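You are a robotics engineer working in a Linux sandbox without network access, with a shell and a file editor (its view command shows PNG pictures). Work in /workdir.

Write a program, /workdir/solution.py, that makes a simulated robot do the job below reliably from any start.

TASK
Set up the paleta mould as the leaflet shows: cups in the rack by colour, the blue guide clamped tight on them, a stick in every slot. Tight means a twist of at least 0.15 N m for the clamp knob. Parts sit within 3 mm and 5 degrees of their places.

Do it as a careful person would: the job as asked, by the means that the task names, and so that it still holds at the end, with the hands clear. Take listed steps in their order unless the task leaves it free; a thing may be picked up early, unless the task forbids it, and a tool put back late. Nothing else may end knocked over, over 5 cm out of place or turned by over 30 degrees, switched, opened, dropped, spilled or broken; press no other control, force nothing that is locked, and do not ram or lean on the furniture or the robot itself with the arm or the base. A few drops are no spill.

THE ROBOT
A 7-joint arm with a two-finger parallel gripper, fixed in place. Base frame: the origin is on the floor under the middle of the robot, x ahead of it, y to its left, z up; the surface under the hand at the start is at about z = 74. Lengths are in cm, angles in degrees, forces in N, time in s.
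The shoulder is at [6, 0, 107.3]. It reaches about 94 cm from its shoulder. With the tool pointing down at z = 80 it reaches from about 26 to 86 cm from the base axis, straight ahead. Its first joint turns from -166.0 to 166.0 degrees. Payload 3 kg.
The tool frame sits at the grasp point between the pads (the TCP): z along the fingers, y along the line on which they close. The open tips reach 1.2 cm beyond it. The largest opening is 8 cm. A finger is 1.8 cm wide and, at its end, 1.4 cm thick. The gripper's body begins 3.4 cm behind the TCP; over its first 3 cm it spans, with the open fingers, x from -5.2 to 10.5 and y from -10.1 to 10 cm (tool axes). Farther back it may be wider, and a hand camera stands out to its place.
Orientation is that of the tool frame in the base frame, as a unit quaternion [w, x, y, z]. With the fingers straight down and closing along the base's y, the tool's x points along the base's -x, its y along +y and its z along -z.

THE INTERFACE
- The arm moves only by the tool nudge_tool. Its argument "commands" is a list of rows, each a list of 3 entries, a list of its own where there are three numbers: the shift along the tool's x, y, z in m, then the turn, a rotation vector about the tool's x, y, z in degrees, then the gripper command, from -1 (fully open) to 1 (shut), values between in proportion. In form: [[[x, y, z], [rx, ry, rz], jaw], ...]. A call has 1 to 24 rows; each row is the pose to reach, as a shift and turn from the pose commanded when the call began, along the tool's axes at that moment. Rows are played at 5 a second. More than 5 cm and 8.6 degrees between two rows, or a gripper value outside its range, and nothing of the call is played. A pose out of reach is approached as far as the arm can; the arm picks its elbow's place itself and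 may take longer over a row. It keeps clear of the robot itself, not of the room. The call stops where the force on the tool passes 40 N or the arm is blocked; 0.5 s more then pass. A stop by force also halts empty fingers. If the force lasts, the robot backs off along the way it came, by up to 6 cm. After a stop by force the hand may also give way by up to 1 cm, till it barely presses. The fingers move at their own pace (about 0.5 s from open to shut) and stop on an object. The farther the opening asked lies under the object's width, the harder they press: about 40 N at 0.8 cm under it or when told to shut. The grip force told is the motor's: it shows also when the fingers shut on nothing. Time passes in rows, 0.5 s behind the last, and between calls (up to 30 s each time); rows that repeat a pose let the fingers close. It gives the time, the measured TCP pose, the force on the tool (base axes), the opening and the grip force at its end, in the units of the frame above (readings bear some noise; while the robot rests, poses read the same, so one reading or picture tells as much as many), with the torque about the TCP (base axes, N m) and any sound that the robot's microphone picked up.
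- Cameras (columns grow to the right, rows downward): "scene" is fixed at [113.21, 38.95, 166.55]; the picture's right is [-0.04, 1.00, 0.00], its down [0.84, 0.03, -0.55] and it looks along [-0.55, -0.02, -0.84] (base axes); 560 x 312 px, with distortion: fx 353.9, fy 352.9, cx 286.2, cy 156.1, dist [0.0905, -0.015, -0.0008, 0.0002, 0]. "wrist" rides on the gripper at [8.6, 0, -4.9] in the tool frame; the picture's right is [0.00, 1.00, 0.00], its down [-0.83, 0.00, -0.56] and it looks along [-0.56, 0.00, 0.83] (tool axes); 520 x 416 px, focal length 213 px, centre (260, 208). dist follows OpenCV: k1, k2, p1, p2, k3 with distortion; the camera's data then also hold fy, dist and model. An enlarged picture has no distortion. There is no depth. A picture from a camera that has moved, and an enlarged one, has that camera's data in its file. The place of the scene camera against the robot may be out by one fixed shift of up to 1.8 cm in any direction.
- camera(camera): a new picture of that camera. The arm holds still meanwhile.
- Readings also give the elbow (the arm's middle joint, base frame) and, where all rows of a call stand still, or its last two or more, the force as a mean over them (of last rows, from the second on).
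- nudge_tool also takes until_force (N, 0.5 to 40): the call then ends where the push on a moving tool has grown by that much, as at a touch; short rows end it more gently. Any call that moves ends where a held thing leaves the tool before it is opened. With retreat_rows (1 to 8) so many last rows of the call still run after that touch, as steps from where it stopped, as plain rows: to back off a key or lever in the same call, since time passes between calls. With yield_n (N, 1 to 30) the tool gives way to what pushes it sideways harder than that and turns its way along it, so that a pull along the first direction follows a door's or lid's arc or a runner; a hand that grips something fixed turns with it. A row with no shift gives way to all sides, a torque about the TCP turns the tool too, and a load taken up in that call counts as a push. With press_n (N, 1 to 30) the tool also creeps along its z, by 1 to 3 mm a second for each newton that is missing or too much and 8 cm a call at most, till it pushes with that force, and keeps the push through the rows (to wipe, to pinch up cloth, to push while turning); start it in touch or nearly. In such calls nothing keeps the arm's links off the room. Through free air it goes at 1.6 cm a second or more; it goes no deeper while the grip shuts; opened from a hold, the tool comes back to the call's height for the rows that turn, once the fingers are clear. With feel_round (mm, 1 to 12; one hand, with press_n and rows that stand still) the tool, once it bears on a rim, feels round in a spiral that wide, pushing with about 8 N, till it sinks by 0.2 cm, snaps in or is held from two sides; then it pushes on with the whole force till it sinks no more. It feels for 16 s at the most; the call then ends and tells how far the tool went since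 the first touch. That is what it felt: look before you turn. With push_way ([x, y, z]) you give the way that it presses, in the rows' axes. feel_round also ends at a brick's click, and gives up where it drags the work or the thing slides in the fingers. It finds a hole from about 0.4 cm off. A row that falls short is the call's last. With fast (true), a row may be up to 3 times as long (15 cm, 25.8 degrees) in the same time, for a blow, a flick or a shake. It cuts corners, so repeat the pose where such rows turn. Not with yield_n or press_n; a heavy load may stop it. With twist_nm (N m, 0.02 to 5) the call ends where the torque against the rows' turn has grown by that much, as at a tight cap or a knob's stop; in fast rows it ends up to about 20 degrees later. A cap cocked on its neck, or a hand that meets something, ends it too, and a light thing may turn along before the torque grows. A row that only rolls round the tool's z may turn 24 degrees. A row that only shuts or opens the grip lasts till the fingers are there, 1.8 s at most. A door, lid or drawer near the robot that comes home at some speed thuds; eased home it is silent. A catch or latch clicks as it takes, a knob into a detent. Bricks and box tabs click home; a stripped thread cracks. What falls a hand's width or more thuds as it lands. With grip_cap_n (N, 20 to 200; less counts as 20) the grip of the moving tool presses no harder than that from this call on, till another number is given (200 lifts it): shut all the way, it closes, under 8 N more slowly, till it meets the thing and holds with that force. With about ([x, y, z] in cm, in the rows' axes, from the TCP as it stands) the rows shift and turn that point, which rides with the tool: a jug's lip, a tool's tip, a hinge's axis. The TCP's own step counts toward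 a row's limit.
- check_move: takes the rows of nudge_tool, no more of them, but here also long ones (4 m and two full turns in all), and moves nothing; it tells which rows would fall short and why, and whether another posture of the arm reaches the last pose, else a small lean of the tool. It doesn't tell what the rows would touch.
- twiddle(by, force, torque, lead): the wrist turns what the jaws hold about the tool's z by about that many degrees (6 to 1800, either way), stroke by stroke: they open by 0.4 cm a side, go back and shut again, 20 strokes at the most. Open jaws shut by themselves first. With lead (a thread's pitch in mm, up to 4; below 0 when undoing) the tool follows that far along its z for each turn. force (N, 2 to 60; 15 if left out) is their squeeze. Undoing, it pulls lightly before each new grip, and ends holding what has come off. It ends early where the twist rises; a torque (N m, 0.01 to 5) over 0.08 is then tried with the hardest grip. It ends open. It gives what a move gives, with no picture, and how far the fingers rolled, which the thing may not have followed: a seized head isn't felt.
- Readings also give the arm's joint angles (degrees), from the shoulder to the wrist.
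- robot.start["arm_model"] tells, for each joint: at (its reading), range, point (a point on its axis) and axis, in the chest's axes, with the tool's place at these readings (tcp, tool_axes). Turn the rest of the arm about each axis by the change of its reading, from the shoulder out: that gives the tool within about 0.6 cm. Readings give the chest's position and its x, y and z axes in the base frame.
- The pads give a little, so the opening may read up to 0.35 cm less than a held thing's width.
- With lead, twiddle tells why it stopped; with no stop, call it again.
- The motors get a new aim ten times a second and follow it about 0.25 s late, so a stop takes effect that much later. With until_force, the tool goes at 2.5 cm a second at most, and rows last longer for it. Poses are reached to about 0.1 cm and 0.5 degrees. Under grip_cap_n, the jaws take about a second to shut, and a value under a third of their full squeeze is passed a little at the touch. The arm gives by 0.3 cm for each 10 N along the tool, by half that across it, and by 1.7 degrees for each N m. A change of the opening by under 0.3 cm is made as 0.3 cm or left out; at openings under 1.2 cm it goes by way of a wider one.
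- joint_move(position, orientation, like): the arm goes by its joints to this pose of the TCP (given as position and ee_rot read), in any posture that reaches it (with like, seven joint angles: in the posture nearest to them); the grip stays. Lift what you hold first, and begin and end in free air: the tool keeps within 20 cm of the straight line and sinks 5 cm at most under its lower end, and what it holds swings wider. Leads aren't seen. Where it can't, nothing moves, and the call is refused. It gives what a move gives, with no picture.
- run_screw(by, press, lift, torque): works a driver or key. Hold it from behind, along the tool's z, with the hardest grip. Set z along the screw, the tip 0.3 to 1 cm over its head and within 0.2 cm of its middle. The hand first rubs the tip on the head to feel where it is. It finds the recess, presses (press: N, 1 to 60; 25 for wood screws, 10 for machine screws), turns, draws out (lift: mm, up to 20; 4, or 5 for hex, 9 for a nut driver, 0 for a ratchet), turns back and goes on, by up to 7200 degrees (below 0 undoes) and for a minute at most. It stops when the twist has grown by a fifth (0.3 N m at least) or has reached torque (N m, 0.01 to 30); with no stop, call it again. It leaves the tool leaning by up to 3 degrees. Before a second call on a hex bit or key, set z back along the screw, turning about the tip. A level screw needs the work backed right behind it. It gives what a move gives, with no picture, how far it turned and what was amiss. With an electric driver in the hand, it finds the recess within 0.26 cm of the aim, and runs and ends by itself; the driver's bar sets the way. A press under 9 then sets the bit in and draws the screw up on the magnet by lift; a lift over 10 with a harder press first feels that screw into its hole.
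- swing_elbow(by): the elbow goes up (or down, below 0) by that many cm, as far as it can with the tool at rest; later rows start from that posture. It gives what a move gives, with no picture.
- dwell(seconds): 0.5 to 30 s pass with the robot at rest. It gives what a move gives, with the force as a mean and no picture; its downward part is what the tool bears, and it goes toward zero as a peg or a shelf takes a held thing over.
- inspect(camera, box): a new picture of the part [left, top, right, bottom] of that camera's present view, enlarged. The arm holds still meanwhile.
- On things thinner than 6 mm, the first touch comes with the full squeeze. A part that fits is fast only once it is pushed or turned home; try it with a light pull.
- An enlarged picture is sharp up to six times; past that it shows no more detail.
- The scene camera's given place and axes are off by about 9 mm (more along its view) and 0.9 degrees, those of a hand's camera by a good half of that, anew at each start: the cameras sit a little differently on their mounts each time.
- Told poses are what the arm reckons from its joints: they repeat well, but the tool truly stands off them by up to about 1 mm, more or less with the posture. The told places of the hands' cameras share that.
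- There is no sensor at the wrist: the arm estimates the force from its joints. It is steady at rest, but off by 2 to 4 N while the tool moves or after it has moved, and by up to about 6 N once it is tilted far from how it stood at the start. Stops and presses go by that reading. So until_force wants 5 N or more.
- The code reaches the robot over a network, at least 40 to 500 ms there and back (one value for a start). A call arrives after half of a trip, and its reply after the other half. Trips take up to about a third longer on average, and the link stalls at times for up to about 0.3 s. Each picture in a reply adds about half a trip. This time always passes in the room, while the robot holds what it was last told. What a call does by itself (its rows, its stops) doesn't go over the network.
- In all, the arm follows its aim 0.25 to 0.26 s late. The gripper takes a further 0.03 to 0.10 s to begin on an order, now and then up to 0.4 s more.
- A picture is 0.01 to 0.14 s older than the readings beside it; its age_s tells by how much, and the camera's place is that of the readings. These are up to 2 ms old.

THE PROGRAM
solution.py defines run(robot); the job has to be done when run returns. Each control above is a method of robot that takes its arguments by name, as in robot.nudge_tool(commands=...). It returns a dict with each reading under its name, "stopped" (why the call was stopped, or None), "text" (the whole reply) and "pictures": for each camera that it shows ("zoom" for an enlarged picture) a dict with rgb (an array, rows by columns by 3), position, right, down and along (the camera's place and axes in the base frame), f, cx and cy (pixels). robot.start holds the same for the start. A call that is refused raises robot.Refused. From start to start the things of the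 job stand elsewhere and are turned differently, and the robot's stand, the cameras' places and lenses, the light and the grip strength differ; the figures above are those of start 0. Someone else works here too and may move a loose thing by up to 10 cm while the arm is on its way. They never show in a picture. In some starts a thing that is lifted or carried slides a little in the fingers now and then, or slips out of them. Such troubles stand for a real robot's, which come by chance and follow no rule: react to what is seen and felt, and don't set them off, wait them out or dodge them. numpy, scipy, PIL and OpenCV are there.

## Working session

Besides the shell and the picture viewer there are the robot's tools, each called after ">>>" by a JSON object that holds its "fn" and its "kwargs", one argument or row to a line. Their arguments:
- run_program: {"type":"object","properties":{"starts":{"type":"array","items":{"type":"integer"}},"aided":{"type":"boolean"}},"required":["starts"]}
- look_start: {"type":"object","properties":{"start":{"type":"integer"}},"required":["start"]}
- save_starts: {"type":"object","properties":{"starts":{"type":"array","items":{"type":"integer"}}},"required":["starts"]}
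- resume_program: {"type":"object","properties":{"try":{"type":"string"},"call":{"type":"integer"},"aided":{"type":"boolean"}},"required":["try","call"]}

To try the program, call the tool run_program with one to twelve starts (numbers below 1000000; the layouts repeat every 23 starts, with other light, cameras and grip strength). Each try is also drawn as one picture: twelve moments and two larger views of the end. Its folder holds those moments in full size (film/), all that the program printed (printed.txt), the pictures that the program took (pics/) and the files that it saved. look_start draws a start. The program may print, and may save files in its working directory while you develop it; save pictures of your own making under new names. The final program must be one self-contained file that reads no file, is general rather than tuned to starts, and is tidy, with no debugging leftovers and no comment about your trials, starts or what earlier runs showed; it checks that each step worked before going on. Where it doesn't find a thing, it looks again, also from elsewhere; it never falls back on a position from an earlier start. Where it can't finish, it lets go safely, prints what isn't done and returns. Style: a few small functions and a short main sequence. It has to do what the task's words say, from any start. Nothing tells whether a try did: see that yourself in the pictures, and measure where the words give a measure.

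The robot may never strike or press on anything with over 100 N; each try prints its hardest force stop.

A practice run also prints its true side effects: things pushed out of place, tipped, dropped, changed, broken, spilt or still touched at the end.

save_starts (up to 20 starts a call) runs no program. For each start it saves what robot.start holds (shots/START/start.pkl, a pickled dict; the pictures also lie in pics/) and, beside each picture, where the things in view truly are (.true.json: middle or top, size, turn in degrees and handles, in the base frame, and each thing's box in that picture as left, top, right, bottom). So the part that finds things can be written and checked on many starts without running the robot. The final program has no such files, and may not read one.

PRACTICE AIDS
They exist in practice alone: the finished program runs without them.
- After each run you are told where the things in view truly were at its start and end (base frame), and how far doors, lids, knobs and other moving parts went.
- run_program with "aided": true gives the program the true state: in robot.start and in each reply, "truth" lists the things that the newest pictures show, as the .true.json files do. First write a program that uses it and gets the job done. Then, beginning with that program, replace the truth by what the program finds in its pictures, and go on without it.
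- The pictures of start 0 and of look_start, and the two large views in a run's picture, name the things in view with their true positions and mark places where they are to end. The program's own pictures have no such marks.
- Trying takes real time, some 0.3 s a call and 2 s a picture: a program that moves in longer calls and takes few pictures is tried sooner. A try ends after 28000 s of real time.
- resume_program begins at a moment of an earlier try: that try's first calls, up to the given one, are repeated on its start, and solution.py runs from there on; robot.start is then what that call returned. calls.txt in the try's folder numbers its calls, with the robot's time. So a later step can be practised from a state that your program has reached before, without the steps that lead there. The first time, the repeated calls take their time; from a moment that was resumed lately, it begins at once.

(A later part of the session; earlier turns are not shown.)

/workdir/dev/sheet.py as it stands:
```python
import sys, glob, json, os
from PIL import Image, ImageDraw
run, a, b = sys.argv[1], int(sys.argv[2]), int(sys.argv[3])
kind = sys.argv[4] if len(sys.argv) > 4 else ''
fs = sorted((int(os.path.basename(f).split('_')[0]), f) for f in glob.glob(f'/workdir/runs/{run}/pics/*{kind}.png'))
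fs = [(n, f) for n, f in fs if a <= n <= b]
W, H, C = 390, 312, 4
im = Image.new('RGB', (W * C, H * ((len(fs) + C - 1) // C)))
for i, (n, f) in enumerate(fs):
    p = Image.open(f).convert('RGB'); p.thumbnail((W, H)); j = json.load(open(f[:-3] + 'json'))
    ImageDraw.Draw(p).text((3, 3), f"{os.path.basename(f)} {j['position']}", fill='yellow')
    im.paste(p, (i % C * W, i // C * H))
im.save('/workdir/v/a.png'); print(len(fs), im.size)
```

View /workdir/v/b.png

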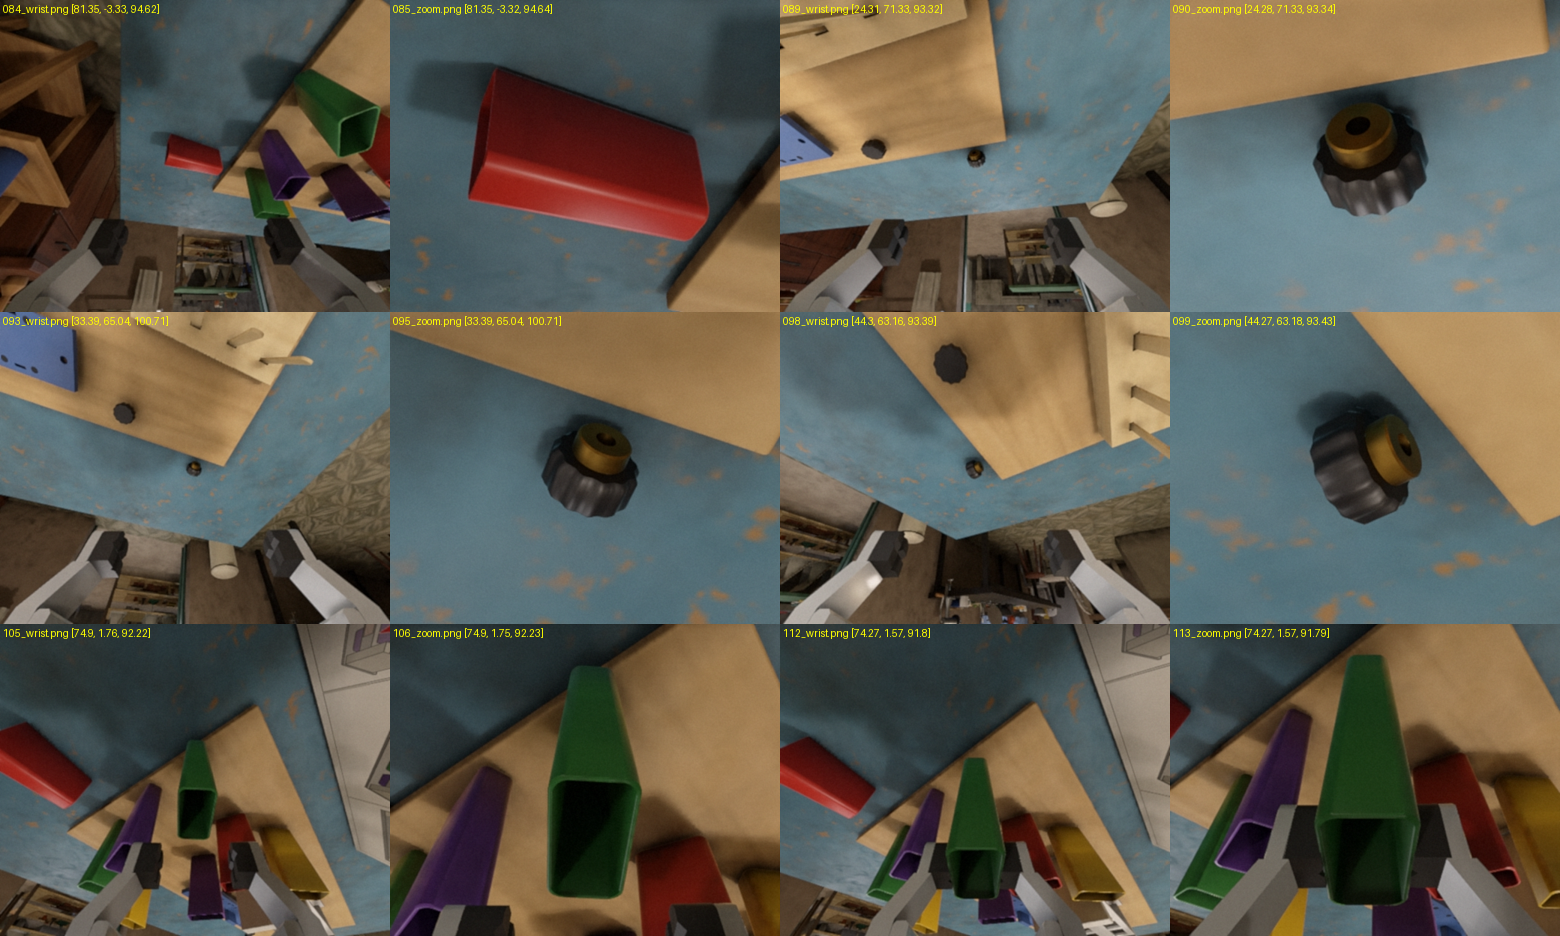

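View /workdir/v/a.png

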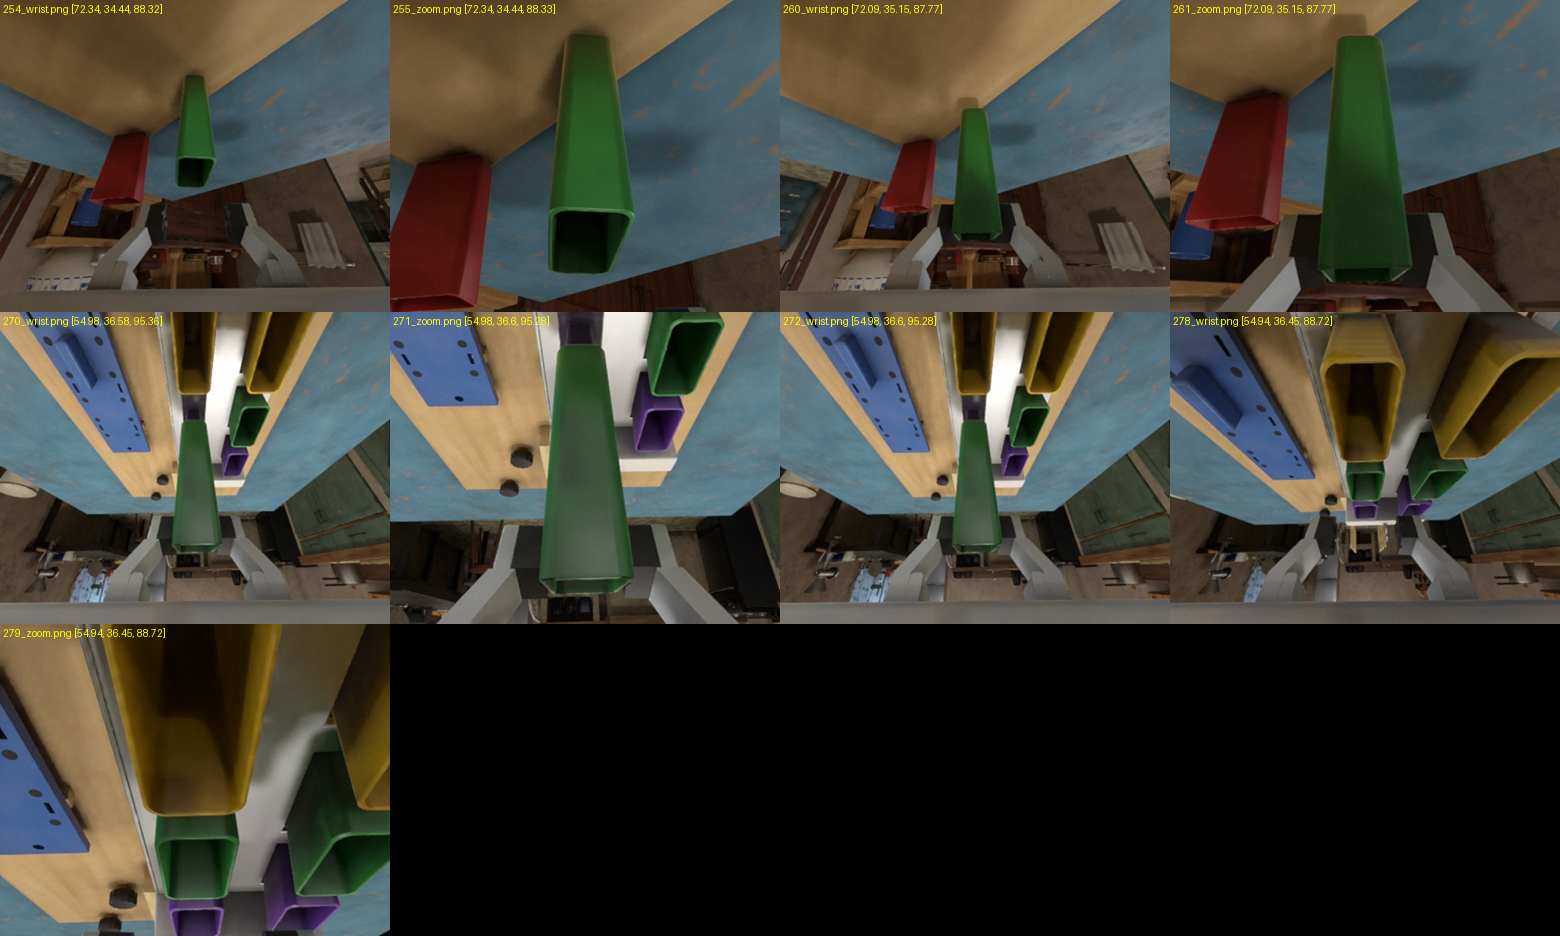

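```bash
cd /workdir; python3 dev/sheet.py 062_start1014 118 145; cp v/a.png v/b.png; python3 dev/sheet.py 062_start1015 280 312
```

```text
10 (1560, 936)
9 (1560, 936)
```

View /workdir/v/b.png

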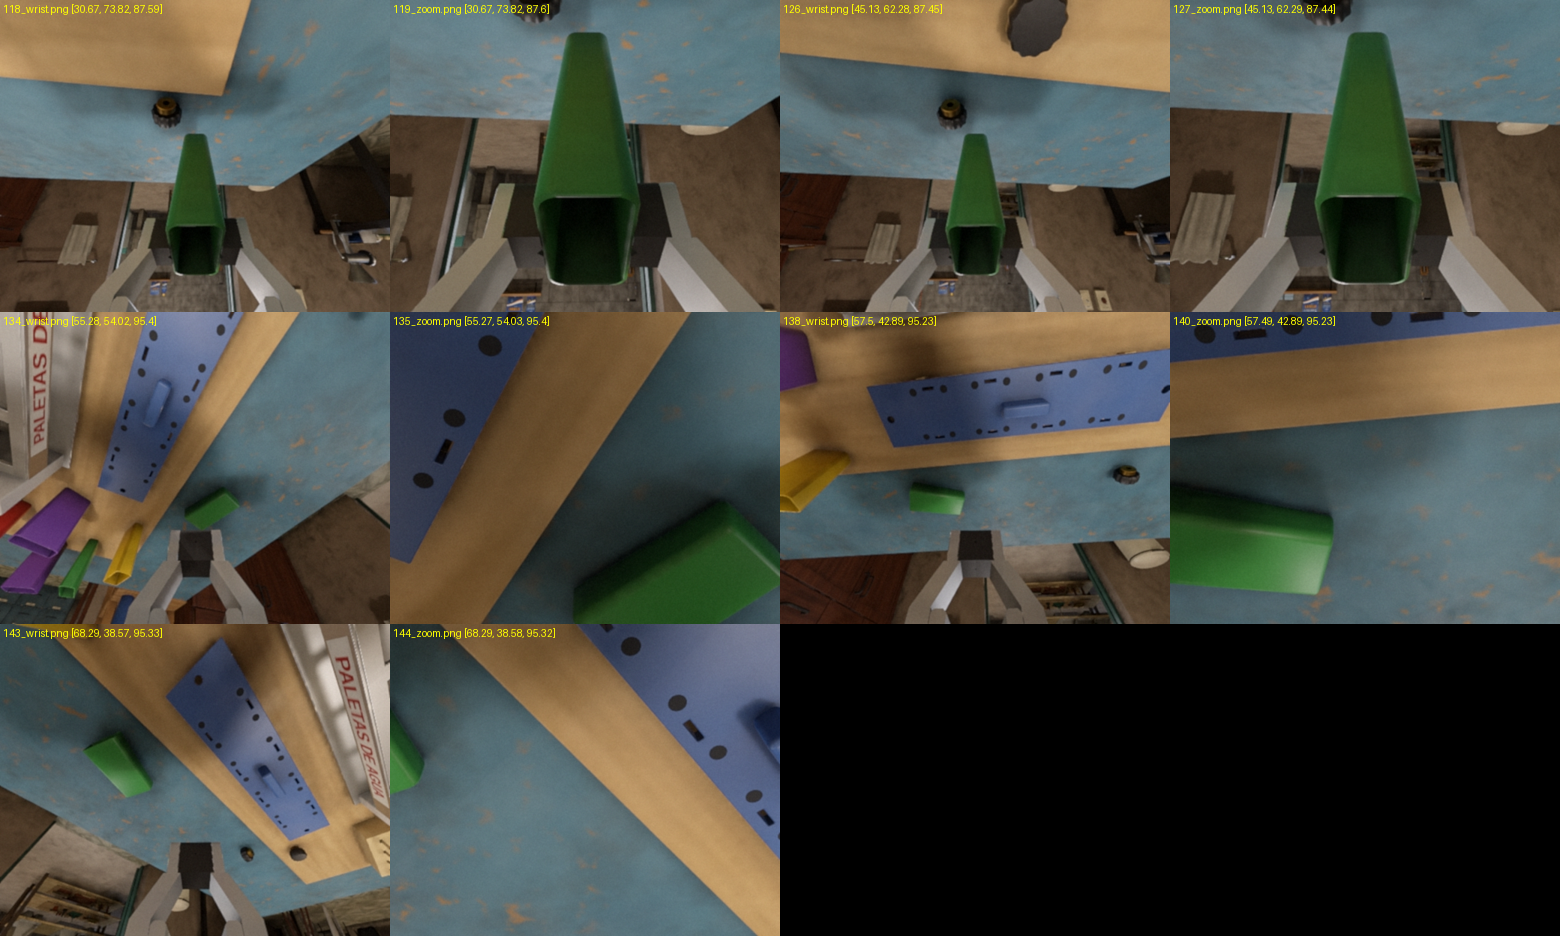

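View /workdir/v/a.png

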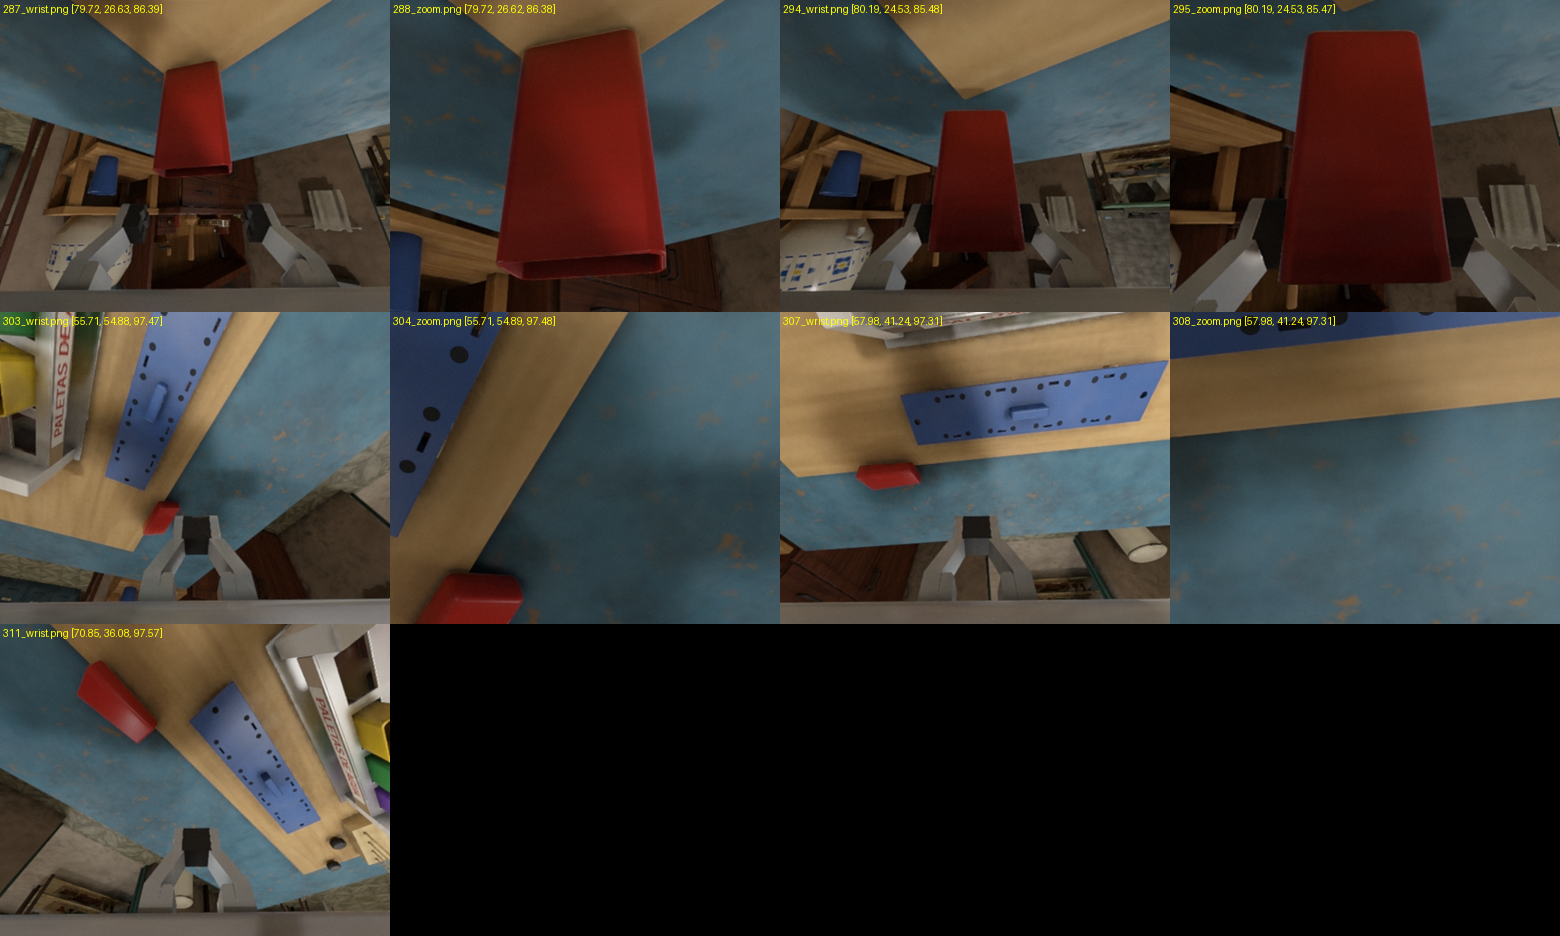

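```bash
cd /workdir; ls dev | tr '\n' ' '; cat dev/mk; cat dev/o66.py; grep -l plan_rake dev/*.py; cat src/b_parts.py; ls runs/*/gather.cp | tail -30 | tr '\n' ' '
```

```text
ba0.py ba1.py c0.npy col.py dbg.py ed.py ends.py ev.sh final g1.py g2.py g3.py geo.py lib.py loadset.py m.py mk mont.py o1.py o10.py o11.py o12.py o13.py o14.py o15.py o16.py o17.py o18.py o19.py o2.py o20.py o21.py o22.py o23.py o24.py o25.py o26.py o27.py o28.py o3.py o30.py o31.py o32.py o33.py o34.py o35.py o36.py o37.py o38.py o39.py o4.py o40.py o41.py o42.py o43.py o44.py o45.py o46.py o47.py o48.py o49.py o5.py o50.py o51.py o52.py o53.py o54.py o55.py o56.py o57.py o58.py o59.py o6.py o60.py o61.py o62.py o63.py o64.py o65.py o66.py o67.py o7.py o8.py o9.py pm.py sh.sh sheet.py shots.py st.py stickposes.pkl t1.py t10.py t11.py t12.py t13.py t14.py t15.py t16.py t17.py t2.py t3.py t4.py t5.py t6.py t7.py t8.py t9.py tab.py #!/bin/sh
# usage: mk job [checkpoint file]
cd /workdir && cat src/[a-y]_*.py dev/dbg.py dev/$1.py > solution.py
if [ -n "$2" ]; then echo "BLOB = '$(base64 -w0 $2)'" >> solution.py; python3 -c "import pickle;print('call',pickle.load(open('$2','rb'))['n'])"; fi
python3 -c "import solution"
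import sys,time; sys.path.insert(0,'dev')
from o35 import *
b=bench_cp('061_start1009','fail'); st=[s for s in b.all(STICK) if not s.done]
for s in st:
    t=time.time(); f=plan_drag(b,s); print(f and (pz(inv(b.rack)@f[0]),f[1],f[2]@b.rack[:3,:3]),time.time()-t)
dev/o44.py
dev/o49.py


# ---------------------------------------------------------------- what the things look like
# The rack's frame lies on the board, under the rack's middle: x toward its label, y along it.
# The board's frame is that of a rack in its usual place.

BOARD_HEIGHT = 75.2
TABLE_DROP = 1.2
TABLE = (-32.0, -60.0, -6.0), (48.0, 60.0, -TABLE_DROP)
BOARD = (-11.0, -39.9, -TABLE_DROP), (21.8, 39.9, 0.0)
RACK_BOXES = [((-6.0, -15.4, 0), (6.0, 15.4, 0.3)), ((-5.2, -13.2, 0), (5.2, 13.2, 6.2)),
              ((-5.2, 13.1, 0), (5.2, 15.3, 9.3)), ((-5.2, -15.3, 0), (5.2, -13.1, 9.3)),
              ((-0.3, 13.9, 9), (0.3, 14.5, 11.5)), ((-0.3, -14.5, 9), (0.3, -13.9, 11.5))]
SUPPORTS = [((10.0, y - 0.6, 0), (18.0, y + 0.6, 1.2)) for y in (-9.5, 9.5)]
COLUMNS = (-9.3, -3.1, 3.1, 9.3)
PLACES = [(x, y) for y in COLUMNS for x in (-2.6, 2.6)]
STUDS = (-14.2, 14.2)
WINDOW_TOP, BLOCK_TOP, STUD_TOP = 6.15, 9.3, 11.5
GUIDE_THICK = 0.8
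GUIDE_TOP, THREAD_START = BLOCK_TOP + GUIDE_THICK, STUD_TOP - 0.75
DOTS = np.array([(x, y + side, 0) for x in (-2.4, 2.4) for y in COLUMNS for side in (-1.55, 1.55)])
HOLDER = (-4.8, -8.4, 0.0), (4.8, 8.4, 3.0)
HOLDER_PLACE, GUIDE_PLACE = (2.5, 29.8, 0.0), (14.0, 0.0, 2.0)
POCKETS = [(x, y) for y in (-6.3, -2.1, 2.1, 6.3) for x in (-3.0, 3.0)]
LEAFLET_WIDTH, LEAFLET_HEIGHT, LEAFLET_LEAN = 42.0, 29.9, 30.0
PADS = np.array([(0.9, -4.9, 1.04), (0.9, 4.9, 1.04)])
FINGERTIP = np.array([-0.9, 0.0, 1.1])
WOOD = np.array([190.0, 157.0, 112.0])
MARGIN = 0.65
CELL = 0.5
CUP_SEAT, STICK_SEAT, STICK_LENGTH = 0.5, 0.9, 11.4
KNOB_TWIST = 0.3
COLOURS = ("red", "yellow", "green", "purple")


def outline(half_x, half_y, z=0.0, x=0.0, y=0.0):
    """The four edges of a level rectangle, each as its two ends, counter-clockwise."""
    return loop(np.array([(x + a * half_x, y + b * half_y, z) for a, b in ((1, 1), (-1, 1), (-1, -1), (1, -1))]))


def ring(half_x, half_y, z, radius, count=16):
    """Points round a level rectangle with rounded corners."""
    a = (np.arange(count) + 0.5) * 2 * np.pi / count
    return np.stack([np.sign(np.cos(a)) * (half_x - radius) + radius * np.cos(a),
                     np.sign(np.sin(a)) * (half_y - radius) + radius * np.sin(a), np.full(count, z)], 1)


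def loop(points):
    return np.stack([points, np.roll(points, -1, 0)], 1)


def lathe(*profile):
    return np.concatenate([ring(radius, radius, z, radius, 24) for radius, z in profile])


def prism(half_x, half_y, radius, *heights):
    return np.concatenate([ring(half_x, half_y, z, radius) for z in heights])


def box(pose, low, high):
    """An obstacle: the pose of its middle and its half sizes."""
    low, high = np.array(low, float), np.array(high, float)
    return pose @ shift(*(low + high) / 2), (high - low) / 2


POLE, POLE_BEARING = box(level((-15.5, 16.5, 0), 25), (-2, -2, 70), (2, 2, 170)), 108.0
RACK_EDGES = np.concatenate([outline(1.25, 2.54, WINDOW_TOP, x, y) for x, y in PLACES]
                            + [outline(5.0, 1.08, BLOCK_TOP, 0, y) for y in STUDS])
BOARD_EDGES = outline(16.4, 39.9, 0, 5.4)
STUD = lathe((0.3, BLOCK_TOP), (0.3, STUD_TOP - 0.1), (0.2, STUD_TOP))
HOLDER_EDGES = outline(4.8, 8.4, 3.0)
LEAFLET_FACE = shift(z=0.6) @ turn(y=-LEAFLET_LEAN) @ shift(z=LEAFLET_HEIGHT / 2) @ turn(y=90)
LEAFLET_EDGES = carry(LEAFLET_FACE, outline(LEAFLET_HEIGHT / 2, LEAFLET_WIDTH / 2))
runs/034_start0/gather.cp runs/034_start21/gather.cp runs/034_start8/gather.cp runs/040_start1/gather.cp runs/040_start12/gather.cp runs/040_start13/gather.cp runs/040_start2/gather.cp runs/040_start8/gather.cp runs/041_start1/gather.cp runs/041_start20/gather.cp runs/041_start3/gather.cp runs/041_start4/gather.cp runs/041_start5/gather.cp runs/041_start7/gather.cp runs/042_start52/gather.cp runs/042_start57/gather.cp runs/042_start62/gather.cp runs/042_start63/gather.cp runs/042_start65/gather.cp runs/042_start68/gather.cp runs/043_start56/gather.cp runs/043_start61/gather.cp runs/043_start63/gather.cp runs/044_start56/gather.cp runs/044_start79/gather.cp runs/044_start86/gather.cp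 runs/060_start1006/gather.cp runs/060_start1009/gather.cp runs/060_start1010/gather.cp runs/060_start56/gather.cp 
```

```bash
cd /workdir; cat src/f_things.py src/h_find.py
```

```text
# ---------------------------------------------------------------- loose parts

Hold = namedtuple("Hold", "pose width cost final drop", defaults=(False, 0.0))


class Kind:
    """A kind of part: its convex bodies, the ways it can lie, its seats in the rack and how many sides look alike.

    Least is the score at which it counts as seen, grip the force to hold it, hover the height from which it is lowered.
    """

    def __init__(self, name, bodies, rests, seats, sides, cell, least, grip=0, hover=0.0, marks=None):
        self.name, self.bodies, self.seats, self.sides, self.marks = name, bodies, seats, sides, marks
        self.least, self.grip, self.hover, self.holds = least, grip, hover, []
        self.likes = [turn(z=360 * k / sides) for k in range(sides)]
        self.boxes = [(corners.min(0), corners.max(0)) for corners, _ in bodies]
        self.corners = np.concatenate([corners for corners, _ in bodies])
        self.low, self.high = self.corners.min(0), self.corners.max(0)
        self.middle = (self.low + self.high) / 2
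        self.faces = ConvexHull(self.corners).equations
        points = self.middle + grid(*[np.arange(-k, k + 1) * cell for k in ((self.high - self.middle) / cell + 2).astype(int)]).reshape(-1, 3)
        depth = self.depth(points)
        deep = depth > min(0.2, depth.max() / 2)
        self.inside, self.shell = points[deep], points[(depth < -0.4) & (depth > -0.4 - cell)]
        self.balls = np.concatenate([np.column_stack([points, depth])[deep][::2], np.pad(self.corners[::2], ((0, 0), (0, 1)))])
        self.rests = [shift(*-carry(rest, self.middle)[:2], -carry(rest, self.corners)[:, 2].min()) @ rest for rest in rests]

    def depth(self, points):
        """How far inside the part the points lie."""
        return -(points @ self.faces[:, :3].T + self.faces[:, 3]).max(-1)

    def add_holds(self, yaw, width, heights, tilts, backs, cost=0.0, final=False):
        """Ways to grip across a width: tilted from the part's axis, and drawn back toward the fingertips."""
        hand = hand_balls(width + 2 * MARGIN)
        for height, tilt, back in itertools.product(heights, tilts, backs):
            for tilt in {tilt, -tilt}:
                pose = downward((0, 0, height), yaw, tilt) @ shift(z=-back)
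                bite = max(self.depth(carry(pose, (0, 0, z))) - 0.4 * z for z in (0.2, 0.6, 1.0))
                if bite > 0 and clearance([box(np.eye(4), *corners) for corners in self.boxes], [pose], hand)[0] > 0.25:
                    self.holds.append(Hold(pose, width, cost + 0.2 * back + ramp(bite, 0.6, 0), final))


def lolly(start):
    """The corners of a stick from that far above its lower end."""
    corners = carry(shift(z=STICK_LENGTH / 2) @ turn(y=90), prism(STICK_LENGTH / 2, 0.5, 0.5, -0.1, 0.1))
    return np.maximum(corners, (-1, -1, start))


def low_holds(yaw, width, ground):
    """Pinches of a lying stick, fingertips on the ground; it is let go well over the guide and slides home."""
    for height, tilt, level_ in itertools.product((1.0, 3.0, 5.0, 7.0, 8.7, 10.4), (42, 50, 58, 66, 90), (13.2, 17.0)):
        final = tilt < 70 and level_ - height < 7.3
        if final or level_ < 14:
            yield Hold(downward((*ground, height), yaw, tilt) @ shift(*-FINGERTIP), width,
                       abs(tilt - 50) / 40 + abs(height - 9) / 8 + level_ / 13, final, level_ - height)


CUP = Kind("cup", [(np.concatenate([ring(0.93, 2.25, 0, 0.3), ring(1.23, 2.55, 8.8, 0.4)]), None)],
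           [turn(), turn(y=91.8), turn(x=91.8), turn(x=180)], [shift(x, y, CUP_SEAT) for x, y in PLACES],
           sides=2, cell=0.8, least=0.7, grip=20, hover=10.0, marks=loop(ring(1.1, 2.4, 8.8, 0.25)))
CUP.add_holds(90, 2.5, (7.8, 7.2), (0, 12, 24), (0, 0.6), final=True)
CUP.add_holds(90, 2.5, (7.8, 7.2), (35, 45, 55, 65), (0, 0.6))
CUP.add_holds(0, 5.1, (7.8, 7.2), (0, 12, 24, 35, 45, 55, 65), (0, 0.6), 0.2)
CUP.add_holds(90, 2.4, (2.0, 4.4, 6.5), (60, 75, 90, 105, 120, 135), (0.6, 1.5, 2.1), 0.2)
CUP.add_holds(0, 4.9, (2.0, 4.4, 6.5), (60, 75, 90, 105, 120, 135), (0.3, 0.7), 0.2)
KNOB = Kind("knob", [(lathe((1.3, 0.65), (1.42, 0.85), (1.42, 1.9), (1.25, 2.1)), "black"), (lathe((0.9, 0), (0.9, 0.65)), "brass")],
            [turn(), turn(y=90), turn(x=180), turn(y=58.5)], [shift(0, y, THREAD_START) for y in STUDS],
            sides=24, cell=0.5, least=0.55, grip=200, hover=2.5)
KNOB.add_holds(0, 2.8, (1.4,), (0,), (0.25,), final=True)
KNOB.add_holds(0, 2.8, (1.4,), (15, 28, 40, 48), (0.25, 0.6), 0.3, final=True)
KNOB.add_holds(0, 2.8, (1.4,), (48, 62, 75, 90, 105, 118, 132, 140, 152, 180), (0.25, 0.6, 1.0), 0.3)
GUIDE = Kind("guide", [(prism(3.4, 15.3, 0.05, -GUIDE_THICK, 0), None), (prism(0.55, 2.2, 0.2, 0, 2.2), None)],
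             [turn()], [shift(z=GUIDE_TOP)], sides=1, cell=1.0, least=0.5, grip=200, hover=13.0,
             marks=np.concatenate([loop(ring(0.385, 0.385, 0, 0.385, 10) + dot) for dot in DOTS]))
GUIDE.add_holds(0, 4.4, (1.5,), (0, 12, 24), (0,), final=True)
GUIDE.add_holds(180, 4.4, (1.5,), (0, 12, 24), (0,), final=True)
STICK = Kind("stick", [(lolly(0), None)], [turn(y=90)], [shift(x, y, STICK_SEAT) for x, y in PLACES],
             sides=2, cell=0.5, least=0.6, grip=40, hover=GUIDE_TOP - STICK_SEAT + 2)
STICK.likes += [like @ shift(z=STICK_LENGTH) @ turn(x=180) for like in STICK.likes]
STICK.holds += [Hold(downward((0, y, STICK_LENGTH - 0.3), 90, tilt), 0.2, abs(y), True) for y in (0, 0.3, -0.3) for tilt in (0, 14, -14)]
STICK.holds += [Hold(downward((0, 0, STICK_LENGTH - 0.4), yaw, tilt), width, 2.0, True, 1.0)
                for yaw, width in ((0, 1.0), (90, 0.2)) for tilt in (0, 14, 28, -14, -28)]
STICK.holds += [*low_holds(0, 1.0, (0.1, 0)), *low_holds(90, 0.2, (0, 0.4))]
STUB = Kind("stick", [(lolly(GUIDE_TOP - STICK_SEAT), None)], [], [], sides=2, cell=0.5, least=0.5)


class Thing:
    """One loose part: where it is thought to be, and its seat in the rack once it is there."""

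    def __init__(self, kind, material, pose=None):
        self.kind, self.material, self.pose = kind, material, pose
        self.name = f"{material} cup" if kind is CUP else kind.name
        self.in_hand = self.seat = None
        self.sure = self.astray = self.lost = self.straight = False
        self.searches = 0

    @property
    def done(self):
        return self.seat is not None

    @property
    def fallen(self):
        return self.kind is STICK and self.pose[2, 2] < 0.99

    @property
    def middle(self):
        return carry(self.pose, self.kind.middle)

    @property
    def seated(self):
        """What shows of it in its seat."""
        return Thing(STUB, self.material) if self.kind is STICK else self

    def bodies(self, view, pose):
        """Its bodies with their materials, the farthest from the camera first."""
        eye = carry(inv(pose), view.pose[:3, 3])
        return sorted([(corners, material or self.material) for corners, material in self.kind.bodies],
                      key=lambda body: -np.linalg.norm(body[0].mean(0) - eye))

    def shape(self, view, pose):
        edges = [(silhouette(view, pose, corners), material) for corners, material in self.bodies(view, pose)]
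        if self.kind is KNOB:
            (far, material), (near, _) = edges
            edges[0] = far[beyond(view.project(carry(pose, near[:, 0])), view.project(carry(pose, far.mean(1)))) > 0], material
        if self.kind.marks is not None and angle(carry(inv(pose), view.pose[:3, 3]) - self.kind.marks[0, 0], Z) < 75:
            edges.append((self.kind.marks, "dark"))
        return edges


def beyond(corners, pixels):
    """How far the pixels lie outside the convex hull of the corners."""
    sides = ConvexHull(corners, qhull_options="QJ").equations
    return (pixels @ sides[:, :2].T + sides[:, 2]).max(1)


def ground(boxes, points):
    """The height of the highest level top under each point."""
    height = np.zeros(points.shape[:-1])
    for pose, half in boxes:
        over = (np.abs((points - pose[:3, 3]) @ pose[:3, :2]) < half[:2]).all(-1)
        height = np.where(over & (pose[2, 2] > 0.99), np.maximum(height, pose[2, 3] + half[2]), height)
    return height


def evidence(view, material, points):
    """How much the picture shows the material at the points, and where no other cup is in the way."""
    value = view.sample(view.tint(material), points)
    return value, view.sees(points) & (view.sample(view.tint("cup"), points) - value < 0.5)


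def agreement(views, thing, pose):
    """From 0 to 1, how well the thing's image at the pose covers its colours; None where no view can tell."""
    middle, span = carry(pose, thing.kind.middle), np.linalg.norm(thing.kind.high - thing.kind.middle) + 1
    shared = total = 0.0
    for view in views:
        across = unit(np.cross(middle - view.pose[:3, 3], view.pose[:3, 1]))
        down = unit(np.cross(middle - view.pose[:3, 3], across))
        points = middle + grid(*[np.linspace(-span, span, 70)] * 2).reshape(-1, 2) @ [across, down]
        pixels, drawn, near = view.project(points), np.full(len(points), -1), False
        bodies = thing.bodies(view, pose)
        for i, (corners, _) in enumerate(bodies):
            outside = beyond(view.project(carry(pose, corners)), pixels) / view.scale(middle)
            drawn, near = np.where(outside < 0, i, drawn), near | (outside < 0.6)
        open_ = near & evidence(view, thing.material, points)[1]
        if open_.sum() > 0.3 * near.sum():
            for i, (_, material) in enumerate(bodies):
                value, mask = view.sample(view.tint(material), points[open_]), drawn[open_] == i
                shared, total = shared + 2 * value[mask].sum(), total + value.sum() + mask.sum()
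    return shared / total if total else None


def settle(views, thing, pose, spread, reaches=(0.8, 0.5, 0.3, 0.2, 0.12)):
    """Fits a thing to the pictures, with the spread along level axes (x along a lying thing); gives a score and the pose.

    Shadows have a knob's colour, so a knob also has to show its edges.
    """
    about = inv(pose) @ level(carry(pose, thing.kind.middle), heading(pose[:3, 2]))
    pose, share = fit(views, pose, thing.shape, spread, reaches, about)
    crisp = 0.4 + 0.6 * ramp(share, 0.15, 0.32) if thing.kind is KNOB else 1.0
    return crisp * (agreement(views, thing, pose) or 0.0), pose


def search_guide(views, guide, near, half):
    """Scores and poses for the ways the guide could lie within half of near."""
    fits = []
    for height in (-0.4, 0.8, 2.0, 3.8, 7.0, GUIDE_TOP, 12.3):
        pose, score = spot(views, "blue", shift(z=BOARD_HEIGHT + height - near[2, 3]) @ near, (6.8, 30.6), half + 17, np.arange(-90, 90, 3))
        if score > 0.12:
            score, pose = settle(views, guide, pose, (0.6, 0.6, 0.8, 5, 5, 5), (1.0, 0.8, 0.5, 0.3, 0.2, 0.12))
            fits.append(((score + fit(views, pose, fixed(GUIDE.marks, "dark"), [0.01] * 6, [0.12])[1]) / 2, pose))
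    return fits


def carve(views, material, space, floor, others):
    """For each point of space, how surely all views show the material there."""
    shown, seen = np.zeros((2, *space.shape[:-1]))
    for view in views:
        value, open_ = evidence(view, material, space)
        shown, seen = shown + value * open_, seen + open_
    filled = (shown / np.maximum(seen, 2)) ** 3 * (space[..., 2] > floor[..., None])
    busy = filled > 0.05
    filled[busy] *= distance_to(others, space[busy]) > 0.5
    return filled


def lay_out(kind, rest, filled, corner, spots):
    """For each yaw of a part that rests so, how well it fills the carved space at the best spot, and that pose; the best first."""
    ways = []
    for yaw in np.arange(0, 360 / kind.sides if abs(rest[2, 2]) > 0.9 else 360, 30):
        scores = 0
        for points, sign in ((kind.inside, 1), (kind.shell[::3], -1)):
            cells = np.round((spots[:, None] + carry(turn(z=yaw) @ rest, points) - corner) / CELL).astype(int)
            scores = scores + sign * filled[tuple(np.moveaxis(np.clip(cells, 0, np.array(filled.shape) - 1), -1, 0))].mean(-1)
        ways.append((scores.max(), level(spots[scores.argmax()], yaw) @ rest))
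    return sorted(ways, key=lambda way: -way[0])


def search(views, thing, floors, others, middle, half):
    """Scores and poses for the best ways a thing could rest within half of the middle."""
    corner = np.array([*middle[:2] - half, BOARD_HEIGHT - TABLE_DROP - CELL / 2])
    flat = corner + grid(*[np.arange(0, 2 * half, CELL)] * 2, [0.0])[:, :, 0]
    floor = ground(floors, flat)
    space = flat[:, :, None] + np.arange(0, 14, CELL)[:, None] * Z
    filled = carve(views, thing.material, space, floor, others) * (floor > 0)[..., None]
    heap = (filled * (space[..., 2] < floor[..., None] + thing.kind.high.max() + 0.5)).sum(2)
    heap = cv2.GaussianBlur(heap, (0, 0), 2) - cv2.GaussianBlur(heap, (0, 0), 7)
    peaks, guesses = np.argwhere((heap == cv2.dilate(heap, np.ones((9, 9)))) & (heap > 0.1)), []
    for peak, rest in itertools.product(peaks[np.argsort(-heap[tuple(peaks.T)])[:10]], thing.kind.rests):
        cells = tuple(np.clip(peak + grid(*[np.arange(-5, 6)] * 2).reshape(-1, 2), 0, len(flat) - 1).T)
        ways = lay_out(thing.kind, rest, filled, corner, np.column_stack([flat[cells][:, :2], floor[cells]]))
        guesses += [(score * 0.9 ** rank, pose) for rank, (score, pose) in enumerate(ways)]
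    guesses.sort(key=lambda guess: -guess[0])
    fits = [settle(views, thing, pose, (1, 1, 0.05, 0, 0, 20)) for score, pose in guesses[:24] if score > 0.25 * guesses[0][0]]
    fits = sorted([(score - 0.03 * (0.1 < abs(pose[2, 2]) < 0.9), pose) for score, pose in fits], key=lambda found: -found[0])
    leaning = [settle(views, thing, pose, (1, 1, 1, 20, 20, 20), (1.2, 1.2, 0.8, 0.8, 0.5, 0.3, 0.2, 0.12)) for _, pose in fits[:4]]
    return fits + [(score - 0.06, pose) for score, pose in leaning]


# ---------------------------------------------------------------- finding everything

RACK_VIEWS = [((8, 0, 3), 28, 0, 0), ((8, -7, 3), 26, 60, 0), ((8, 7, 3), 26, -60, 0), ((6, 0, 3), 30, 0, -22)]
WIDE_VIEWS = [((14, 20, 0), 34, -50, -5), ((14, 16, 0), 34, 50, -5),
              ((5, -28, 3), 34, 65, -5), ((5, -32, 3), 34, 0, -12), ((5, -34, 3), 34, -65, -5)]
FAR_VIEWS = [((x, y, 0), 40, yaw, -8) for x, y in ((15, -45), (20, -5), (15, 40), (-12, 25)) for yaw in (-45, 45)]
CLOSE_VIEWS = [(-55, 0), (0, -25), (55, 0), (100, 15), (140, 0), (-110, 15)]
RACK_SHARE = 0.42


def tour(bench, stands):
    for point, distance, yaw, lean in stands:
        yield bench.view_of(carry(bench.board, point), distance, yaw, lean)


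def first_look(bench):
    """Places the board and the leaflet roughly, by the scene camera or else by the hand's from high up; gives that view."""
    arm = bench.arm
    arm.straighten()
    for bearing in (None, 45, 0, 90):
        if bearing is not None:
            arm.rise(max(126 - arm.pose[2, 3], 0))
            arm.line(downward(carry(turn(z=bearing), (62, 0, 126)), bearing, -24))
        for camera in ("scene", "wrist")[:1 if bearing is None else 2]:
            view = arm.look(camera)
            bench.board = bench.rack = find_board(view)
            bench.leaflet = None if bench.board is None else find_leaflet(view, bench.board)
            if bench.leaflet is not None:
                bench.holder = bench.board @ shift(*HOLDER_PLACE)
                return view
    raise Trouble("the board and the leaflet were not found")


def measure_guide(bench):
    """Tours the board and calibrates the hand camera on the guide; gives the guide's pose and the views."""
    arm, near = bench.arm, bench.board @ shift(*GUIDE_PLACE)
    for _ in range(3):
        dotted, guesses, views, arm.skew["wrist"] = [], [], [], np.eye(4)
        for view in tour(bench, RACK_VIEWS + WIDE_VIEWS):
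            if not views:
                balance(view, bench.board)
            views.append(view)
            guess = spot_guide(view, near) if view.sees(carry(near, DOTS)).mean() > 0.9 else None
            if guess is not None:
                dotted.append(arm.zoom(view, carry(guess, 1.15 * DOTS), 12))
                guesses.append(match_dots(dotted[-1], guess))
        guide = calibrate(arm, dotted, guesses, [])
        guide = None if guide is None else calibrate(arm, dotted, [guide] * len(dotted), views)
        keep('dotted', *dotted), keep('wide', *views), LOG.update(guide=guide)
        if guide is not None:
            return guide, views
    raise Trouble("the guide was not found")


def measure_fixtures(bench, first, views):
    """Measures board, rack, holder and leaflet, and corrects the scene camera's place by them."""
    arm, rough = bench.arm, bench.board
    guesses = [rough @ shift(x, y) for x in (-2, 0, 2) for y in np.arange(-7.5, 8, 2.5)]
    bench.board = best_fit(views, guesses, fixed(BOARD_EDGES, "warm"), (2, 2, 0, 0, 0, 2), (3, 1.5, 0.8, 0.4, 0.2))[0]
    guesses = [bench.board @ shift(*HOLDER_PLACE) @ shift(y=y) for y in np.arange(-2, 2.1, 0.5)]
    bench.holder = best_fit(views, guesses, fixed(HOLDER_EDGES), (1, 1, 0, 0, 0, 2), (0.8, 0.4, 0.2))[0]
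    bench.rack, share = find_rack(views[:len(RACK_VIEWS)], bench.board)
    if share < RACK_SHARE:
        measure_rack(bench)
    rack_edges, scene = carry(inv(bench.board) @ bench.rack, RACK_EDGES), arm.look("scene")
    balance(scene, bench.board)
    seen, _ = best_fit([scene, arm.zoom(scene, carry(bench.rack, RACK_EDGES), 20)], [rough, bench.board],
                       lambda view, pose: [(BOARD_EDGES, "warm"), (rack_edges, "any")], (2, 2, 3, 1, 1, 1), (1.5, 1, 0.5, 0.3, 0.2))
    arm.skew["scene"] = inv(scene.told) @ bench.board @ inv(seen) @ scene.pose
    bench.leaflet = fit([first] + views[-3:], bench.board @ inv(rough) @ bench.leaflet, fixed(LEAFLET_EDGES),
                        (2, 2, 0, 0, 0, 4), (2.5, 1.5, 0.8, 0.4))[0]
    keep('scene', first, scene)
    note('board', pz(bench.board), 'rack', pz(inv(bench.board) @ bench.rack), share, 'skew', pz(arm.skew['wrist']), 'leaflet', pz(inv(bench.board) @ bench.leaflet), 'holder', pz(inv(bench.board) @ bench.holder))


def covered(bench):
    return any(guide.done for guide in bench.all(GUIDE))


def measure_rack(bench):
    """Finds the rack anew, from several sides."""
    views = list(tour(bench, RACK_VIEWS))
    pose, share = (find_covered_rack if covered(bench) else find_rack)(views, bench.rack)
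    keep('racks', *views)
    note('RACK', share, pz(inv(bench.rack) @ pose))
    if share < RACK_SHARE - 0.1:
        raise Trouble("the rack was not found")
    bench.move_rack(pose)


def sight_rack(bench, spots=()):
    """Whether the rack is still in its place, as seen from where the hand is; measures it closely at the spots.

    Its rounded edges make it look a little small, so a fit to both ends leaves the height free.
    """
    view, shape = bench.arm.look(), covered_rack_shape if covered(bench) else rack_shape
    pose, share = fit([view], bench.rack, shape, (0.3, 0.3, 0, 0, 0, 0.5), (0.6, 0.4, 0.25, 0.15, 0.1))
    note('sight', share, pz(inv(bench.rack) @ pose)[[0, 1, 5]])
    if share < RACK_SHARE - 0.07 or apart(pose, bench.rack) > 0.4:
        return False
    if spots:
        close = [bench.arm.zoom(view, carry(bench.rack, points), 15) for points in spots]
        pose, _ = fit(close, bench.rack, shape, (0.15, 0.15, 0.2 * (len(spots) > 1), 0, 0, 0.3), (0.3, 0.2, 0.12, 0.08))
        note('close', pz(inv(bench.rack) @ pose)[[0, 1, 5]])
        bench.move_rack(shift(z=bench.rack[2, 3] - pose[2, 3]) @ pose)
    return True


def seek(bench, thing, views, middle, half, ruled_out=()):
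    """Puts a thing where the views show it best, if they do; a faint stick will do as a lead, or after searches in vain."""
    thing.pose, kind = None, thing.kind
    boxes = bench.obstacles()
    others = [other.pose for other in bench.all(kind) if other.pose is not None]
    taken = [box(other, *kind.boxes[0]) for other in others] + list(ruled_out)
    if kind is GUIDE:
        fits = search_guide(views, thing, level(middle, heading(bench.rack[:3, 0])), half)
    elif kind is STICK:
        walls = [box(bench.holder, *HOLDER), box(bench.rack, (-4.5, -15.3, 0), (4.5, 15.3, 10))]
        fits = search_stick(views, boxes, walls, taken + [box(bench.board, *corners) for corners in SUPPORTS], middle, half)
    else:
        floors = boxes[:2] + [box(bench.rack, *RACK_BOXES[1]), box(bench.holder, *HOLDER)]
        floors += [box(guide.pose, *GUIDE.boxes[0]) for guide in bench.all(GUIDE) if guide.pose is not None]
        fits = search(views, thing, floors, boxes[2:] + taken, middle, half)
    fits = [(score, pose) for score, pose in fits
            if clearance(boxes, [shift(z=-0.6) @ pose], kind.balls)[0] < 0 < distance_to(taken, carry(pose, kind.middle))
            and all(kind.depth(carry(inv(other) @ pose, kind.inside)).max() < 0.2 for other in others)]
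    for seat in bench.free_seats(thing):
        if np.abs(carry(bench.rack, seat[:3, 3]) - middle)[:2].max() < half:
            score, pose = settle(views, thing.seated, bench.rack @ seat, (0.15, 0.15, 0.5, 1, 1, 1))
            fits.append((score + 0.05, pose))
    score, pose = max(fits, key=lambda found: found[0], default=(0.0, None))
    note('seek', thing.material, half, score, None if pose is None else pz(inv(bench.rack) @ pose))
    if score > kind.least - (0.18 if half > 10 else 0.05 * min(thing.searches, 2)) * (kind is STICK):
        thing.pose = pose
    return thing.pose is not None


def read_pockets(bench):
    """Measures the sticks that stand in the holder; one that should be there and is not is astray. Gives the views."""
    points = carry(bench.holder, [(x, y, z) for x, y in POCKETS for z in (3, STICK_LENGTH)])
    views = bench.views_of(bench.holder, points, (-70, -25, 25, 70), 5)
    poses = []
    for x, y in POCKETS:
        guesses = [bench.holder @ shift(x, y) @ turn(y=lean) for lean in (-1.5, 0, 1.5)]
        pose, share = best_fit(views, guesses, Thing(STICK, "any").shape, (0.1, 0.1, 0.05, 1.5, 1.5, 1), (0.4, 0.25, 0.15, 0.1, 0.07), shift(z=1.5))
        note('pocket', share, pz(inv(bench.holder @ shift(x, y)) @ pose))
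        if share > 0.35:
            poses.append(pose)
    keep('pockets', *views)
    for stick in sorted(bench.all(STICK), key=lambda stick: stick.astray):
        if stick.astray or not (stick.done or stick.fallen or stick.lost):
            poses.sort(key=lambda pose: 0 if stick.astray else -apart(pose, stick.pose))
            stick.sure = bool(poses) and (stick.astray or apart(poses[-1], stick.pose) < 1)
            stick.pose, stick.astray = poses.pop() if stick.sure else stick.pose, not stick.sure
    return views


def inspect_round(bench, thing, ruled_out):
    """Looks at a thing's place from several sides and follows it if it is near by; True once it is measured."""
    origin, wide = thing.middle, []
    for attempt in range(4):
        pose, middle, wide, close = thing.pose, thing.middle, wide[:4], []
        frame = ring(8, 8, 0, 8) if thing.kind is STICK else 1.25 * (carry(pose, thing.kind.corners) - middle)
        for yaw, lean in CLOSE_VIEWS[:6 if thing.kind is STICK else 3]:
            view = bench.view_of(middle, 22, yaw, lean)
            wide += [view] * (lean <= 0)
            close.append(bench.arm.zoom(view, middle + frame, 12))
        keep('located', *close), keep('around', *wide[-4:])
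        if seek(bench, thing, close, middle, 7, ruled_out):
            if np.linalg.norm(thing.middle - middle) < 1.5:
                return True
            if thing.kind is STICK:
                continue
        elif attempt:
            ruled_out.append(box(pose, thing.kind.low, thing.kind.high))
        if not seek(bench, thing, wide, origin, 20, ruled_out):
            break
    return False


def locate(bench, thing):
    """Finds a thing from close by: where it was last, else anywhere on the table."""
    lead = thing.pose
    thing.astray, thing.lost = thing.astray or thing.lost, False
    if thing.kind is STICK and apart(lead, bench.holder) < 22 and (thing.astray or not thing.fallen):
        views = read_pockets(bench)
        if thing.sure:
            return
        if not seek(bench, thing, views, carry(bench.holder, 3 * Z), 10):
            thing.pose = lead
    thing.astray, ruled_out = True, []
    for stands in (None, RACK_VIEWS[1:3] + WIDE_VIEWS, FAR_VIEWS):
        if stands:
            views = list(tour(bench, stands)) + [bench.arm.look("scene")]
            seek(bench, thing, views, carry(bench.board, (8, 0, 0)), 62, ruled_out)
        if thing.pose is not None and inspect_round(bench, thing, ruled_out):
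            thing.sure, thing.astray = True, False
            return
    thing.pose, thing.astray, thing.lost, thing.searches = lead, False, True, thing.searches + 1
    raise Lost(f"a {thing.name} was not found")


def survey(bench):
    """Finds the fixtures and lists the loose parts."""
    first = first_look(bench)
    guide, views = measure_guide(bench)
    measure_fixtures(bench, first, views)
    bench.things = [Thing(GUIDE, "blue", guide)] + [Thing(STICK, "stick", bench.holder @ shift(x, y)) for x, y in POCKETS]
    bench.things[0].sure = True
    note('guide', pz(inv(bench.rack) @ guide))
    for thing in [Thing(CUP, colour) for colour in 2 * COLOURS] + [Thing(KNOB, "knob") for _ in STUDS]:
        bench.things.append(thing)
        seen, middle = (views[-3:], (5, -33, 0)) if thing.kind is CUP else (views[:-3], (15, 18, 0))
        thing.astray = not seek(bench, thing, seen, carry(bench.board, middle), 32)
        thing.sure = thing.kind is CUP and not thing.astray and thing.pose[2, 2] > 0.9
    checkpoint(bench, 'survey')
    return True


def take_stock(bench, wanted=None):
    """Finds whatever has strayed, and the wanted thing if its pose is not sure."""
    for thing in bench.things:
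        if thing.astray or (thing is wanted and not thing.sure):
            locate(bench, thing)
    return True
```

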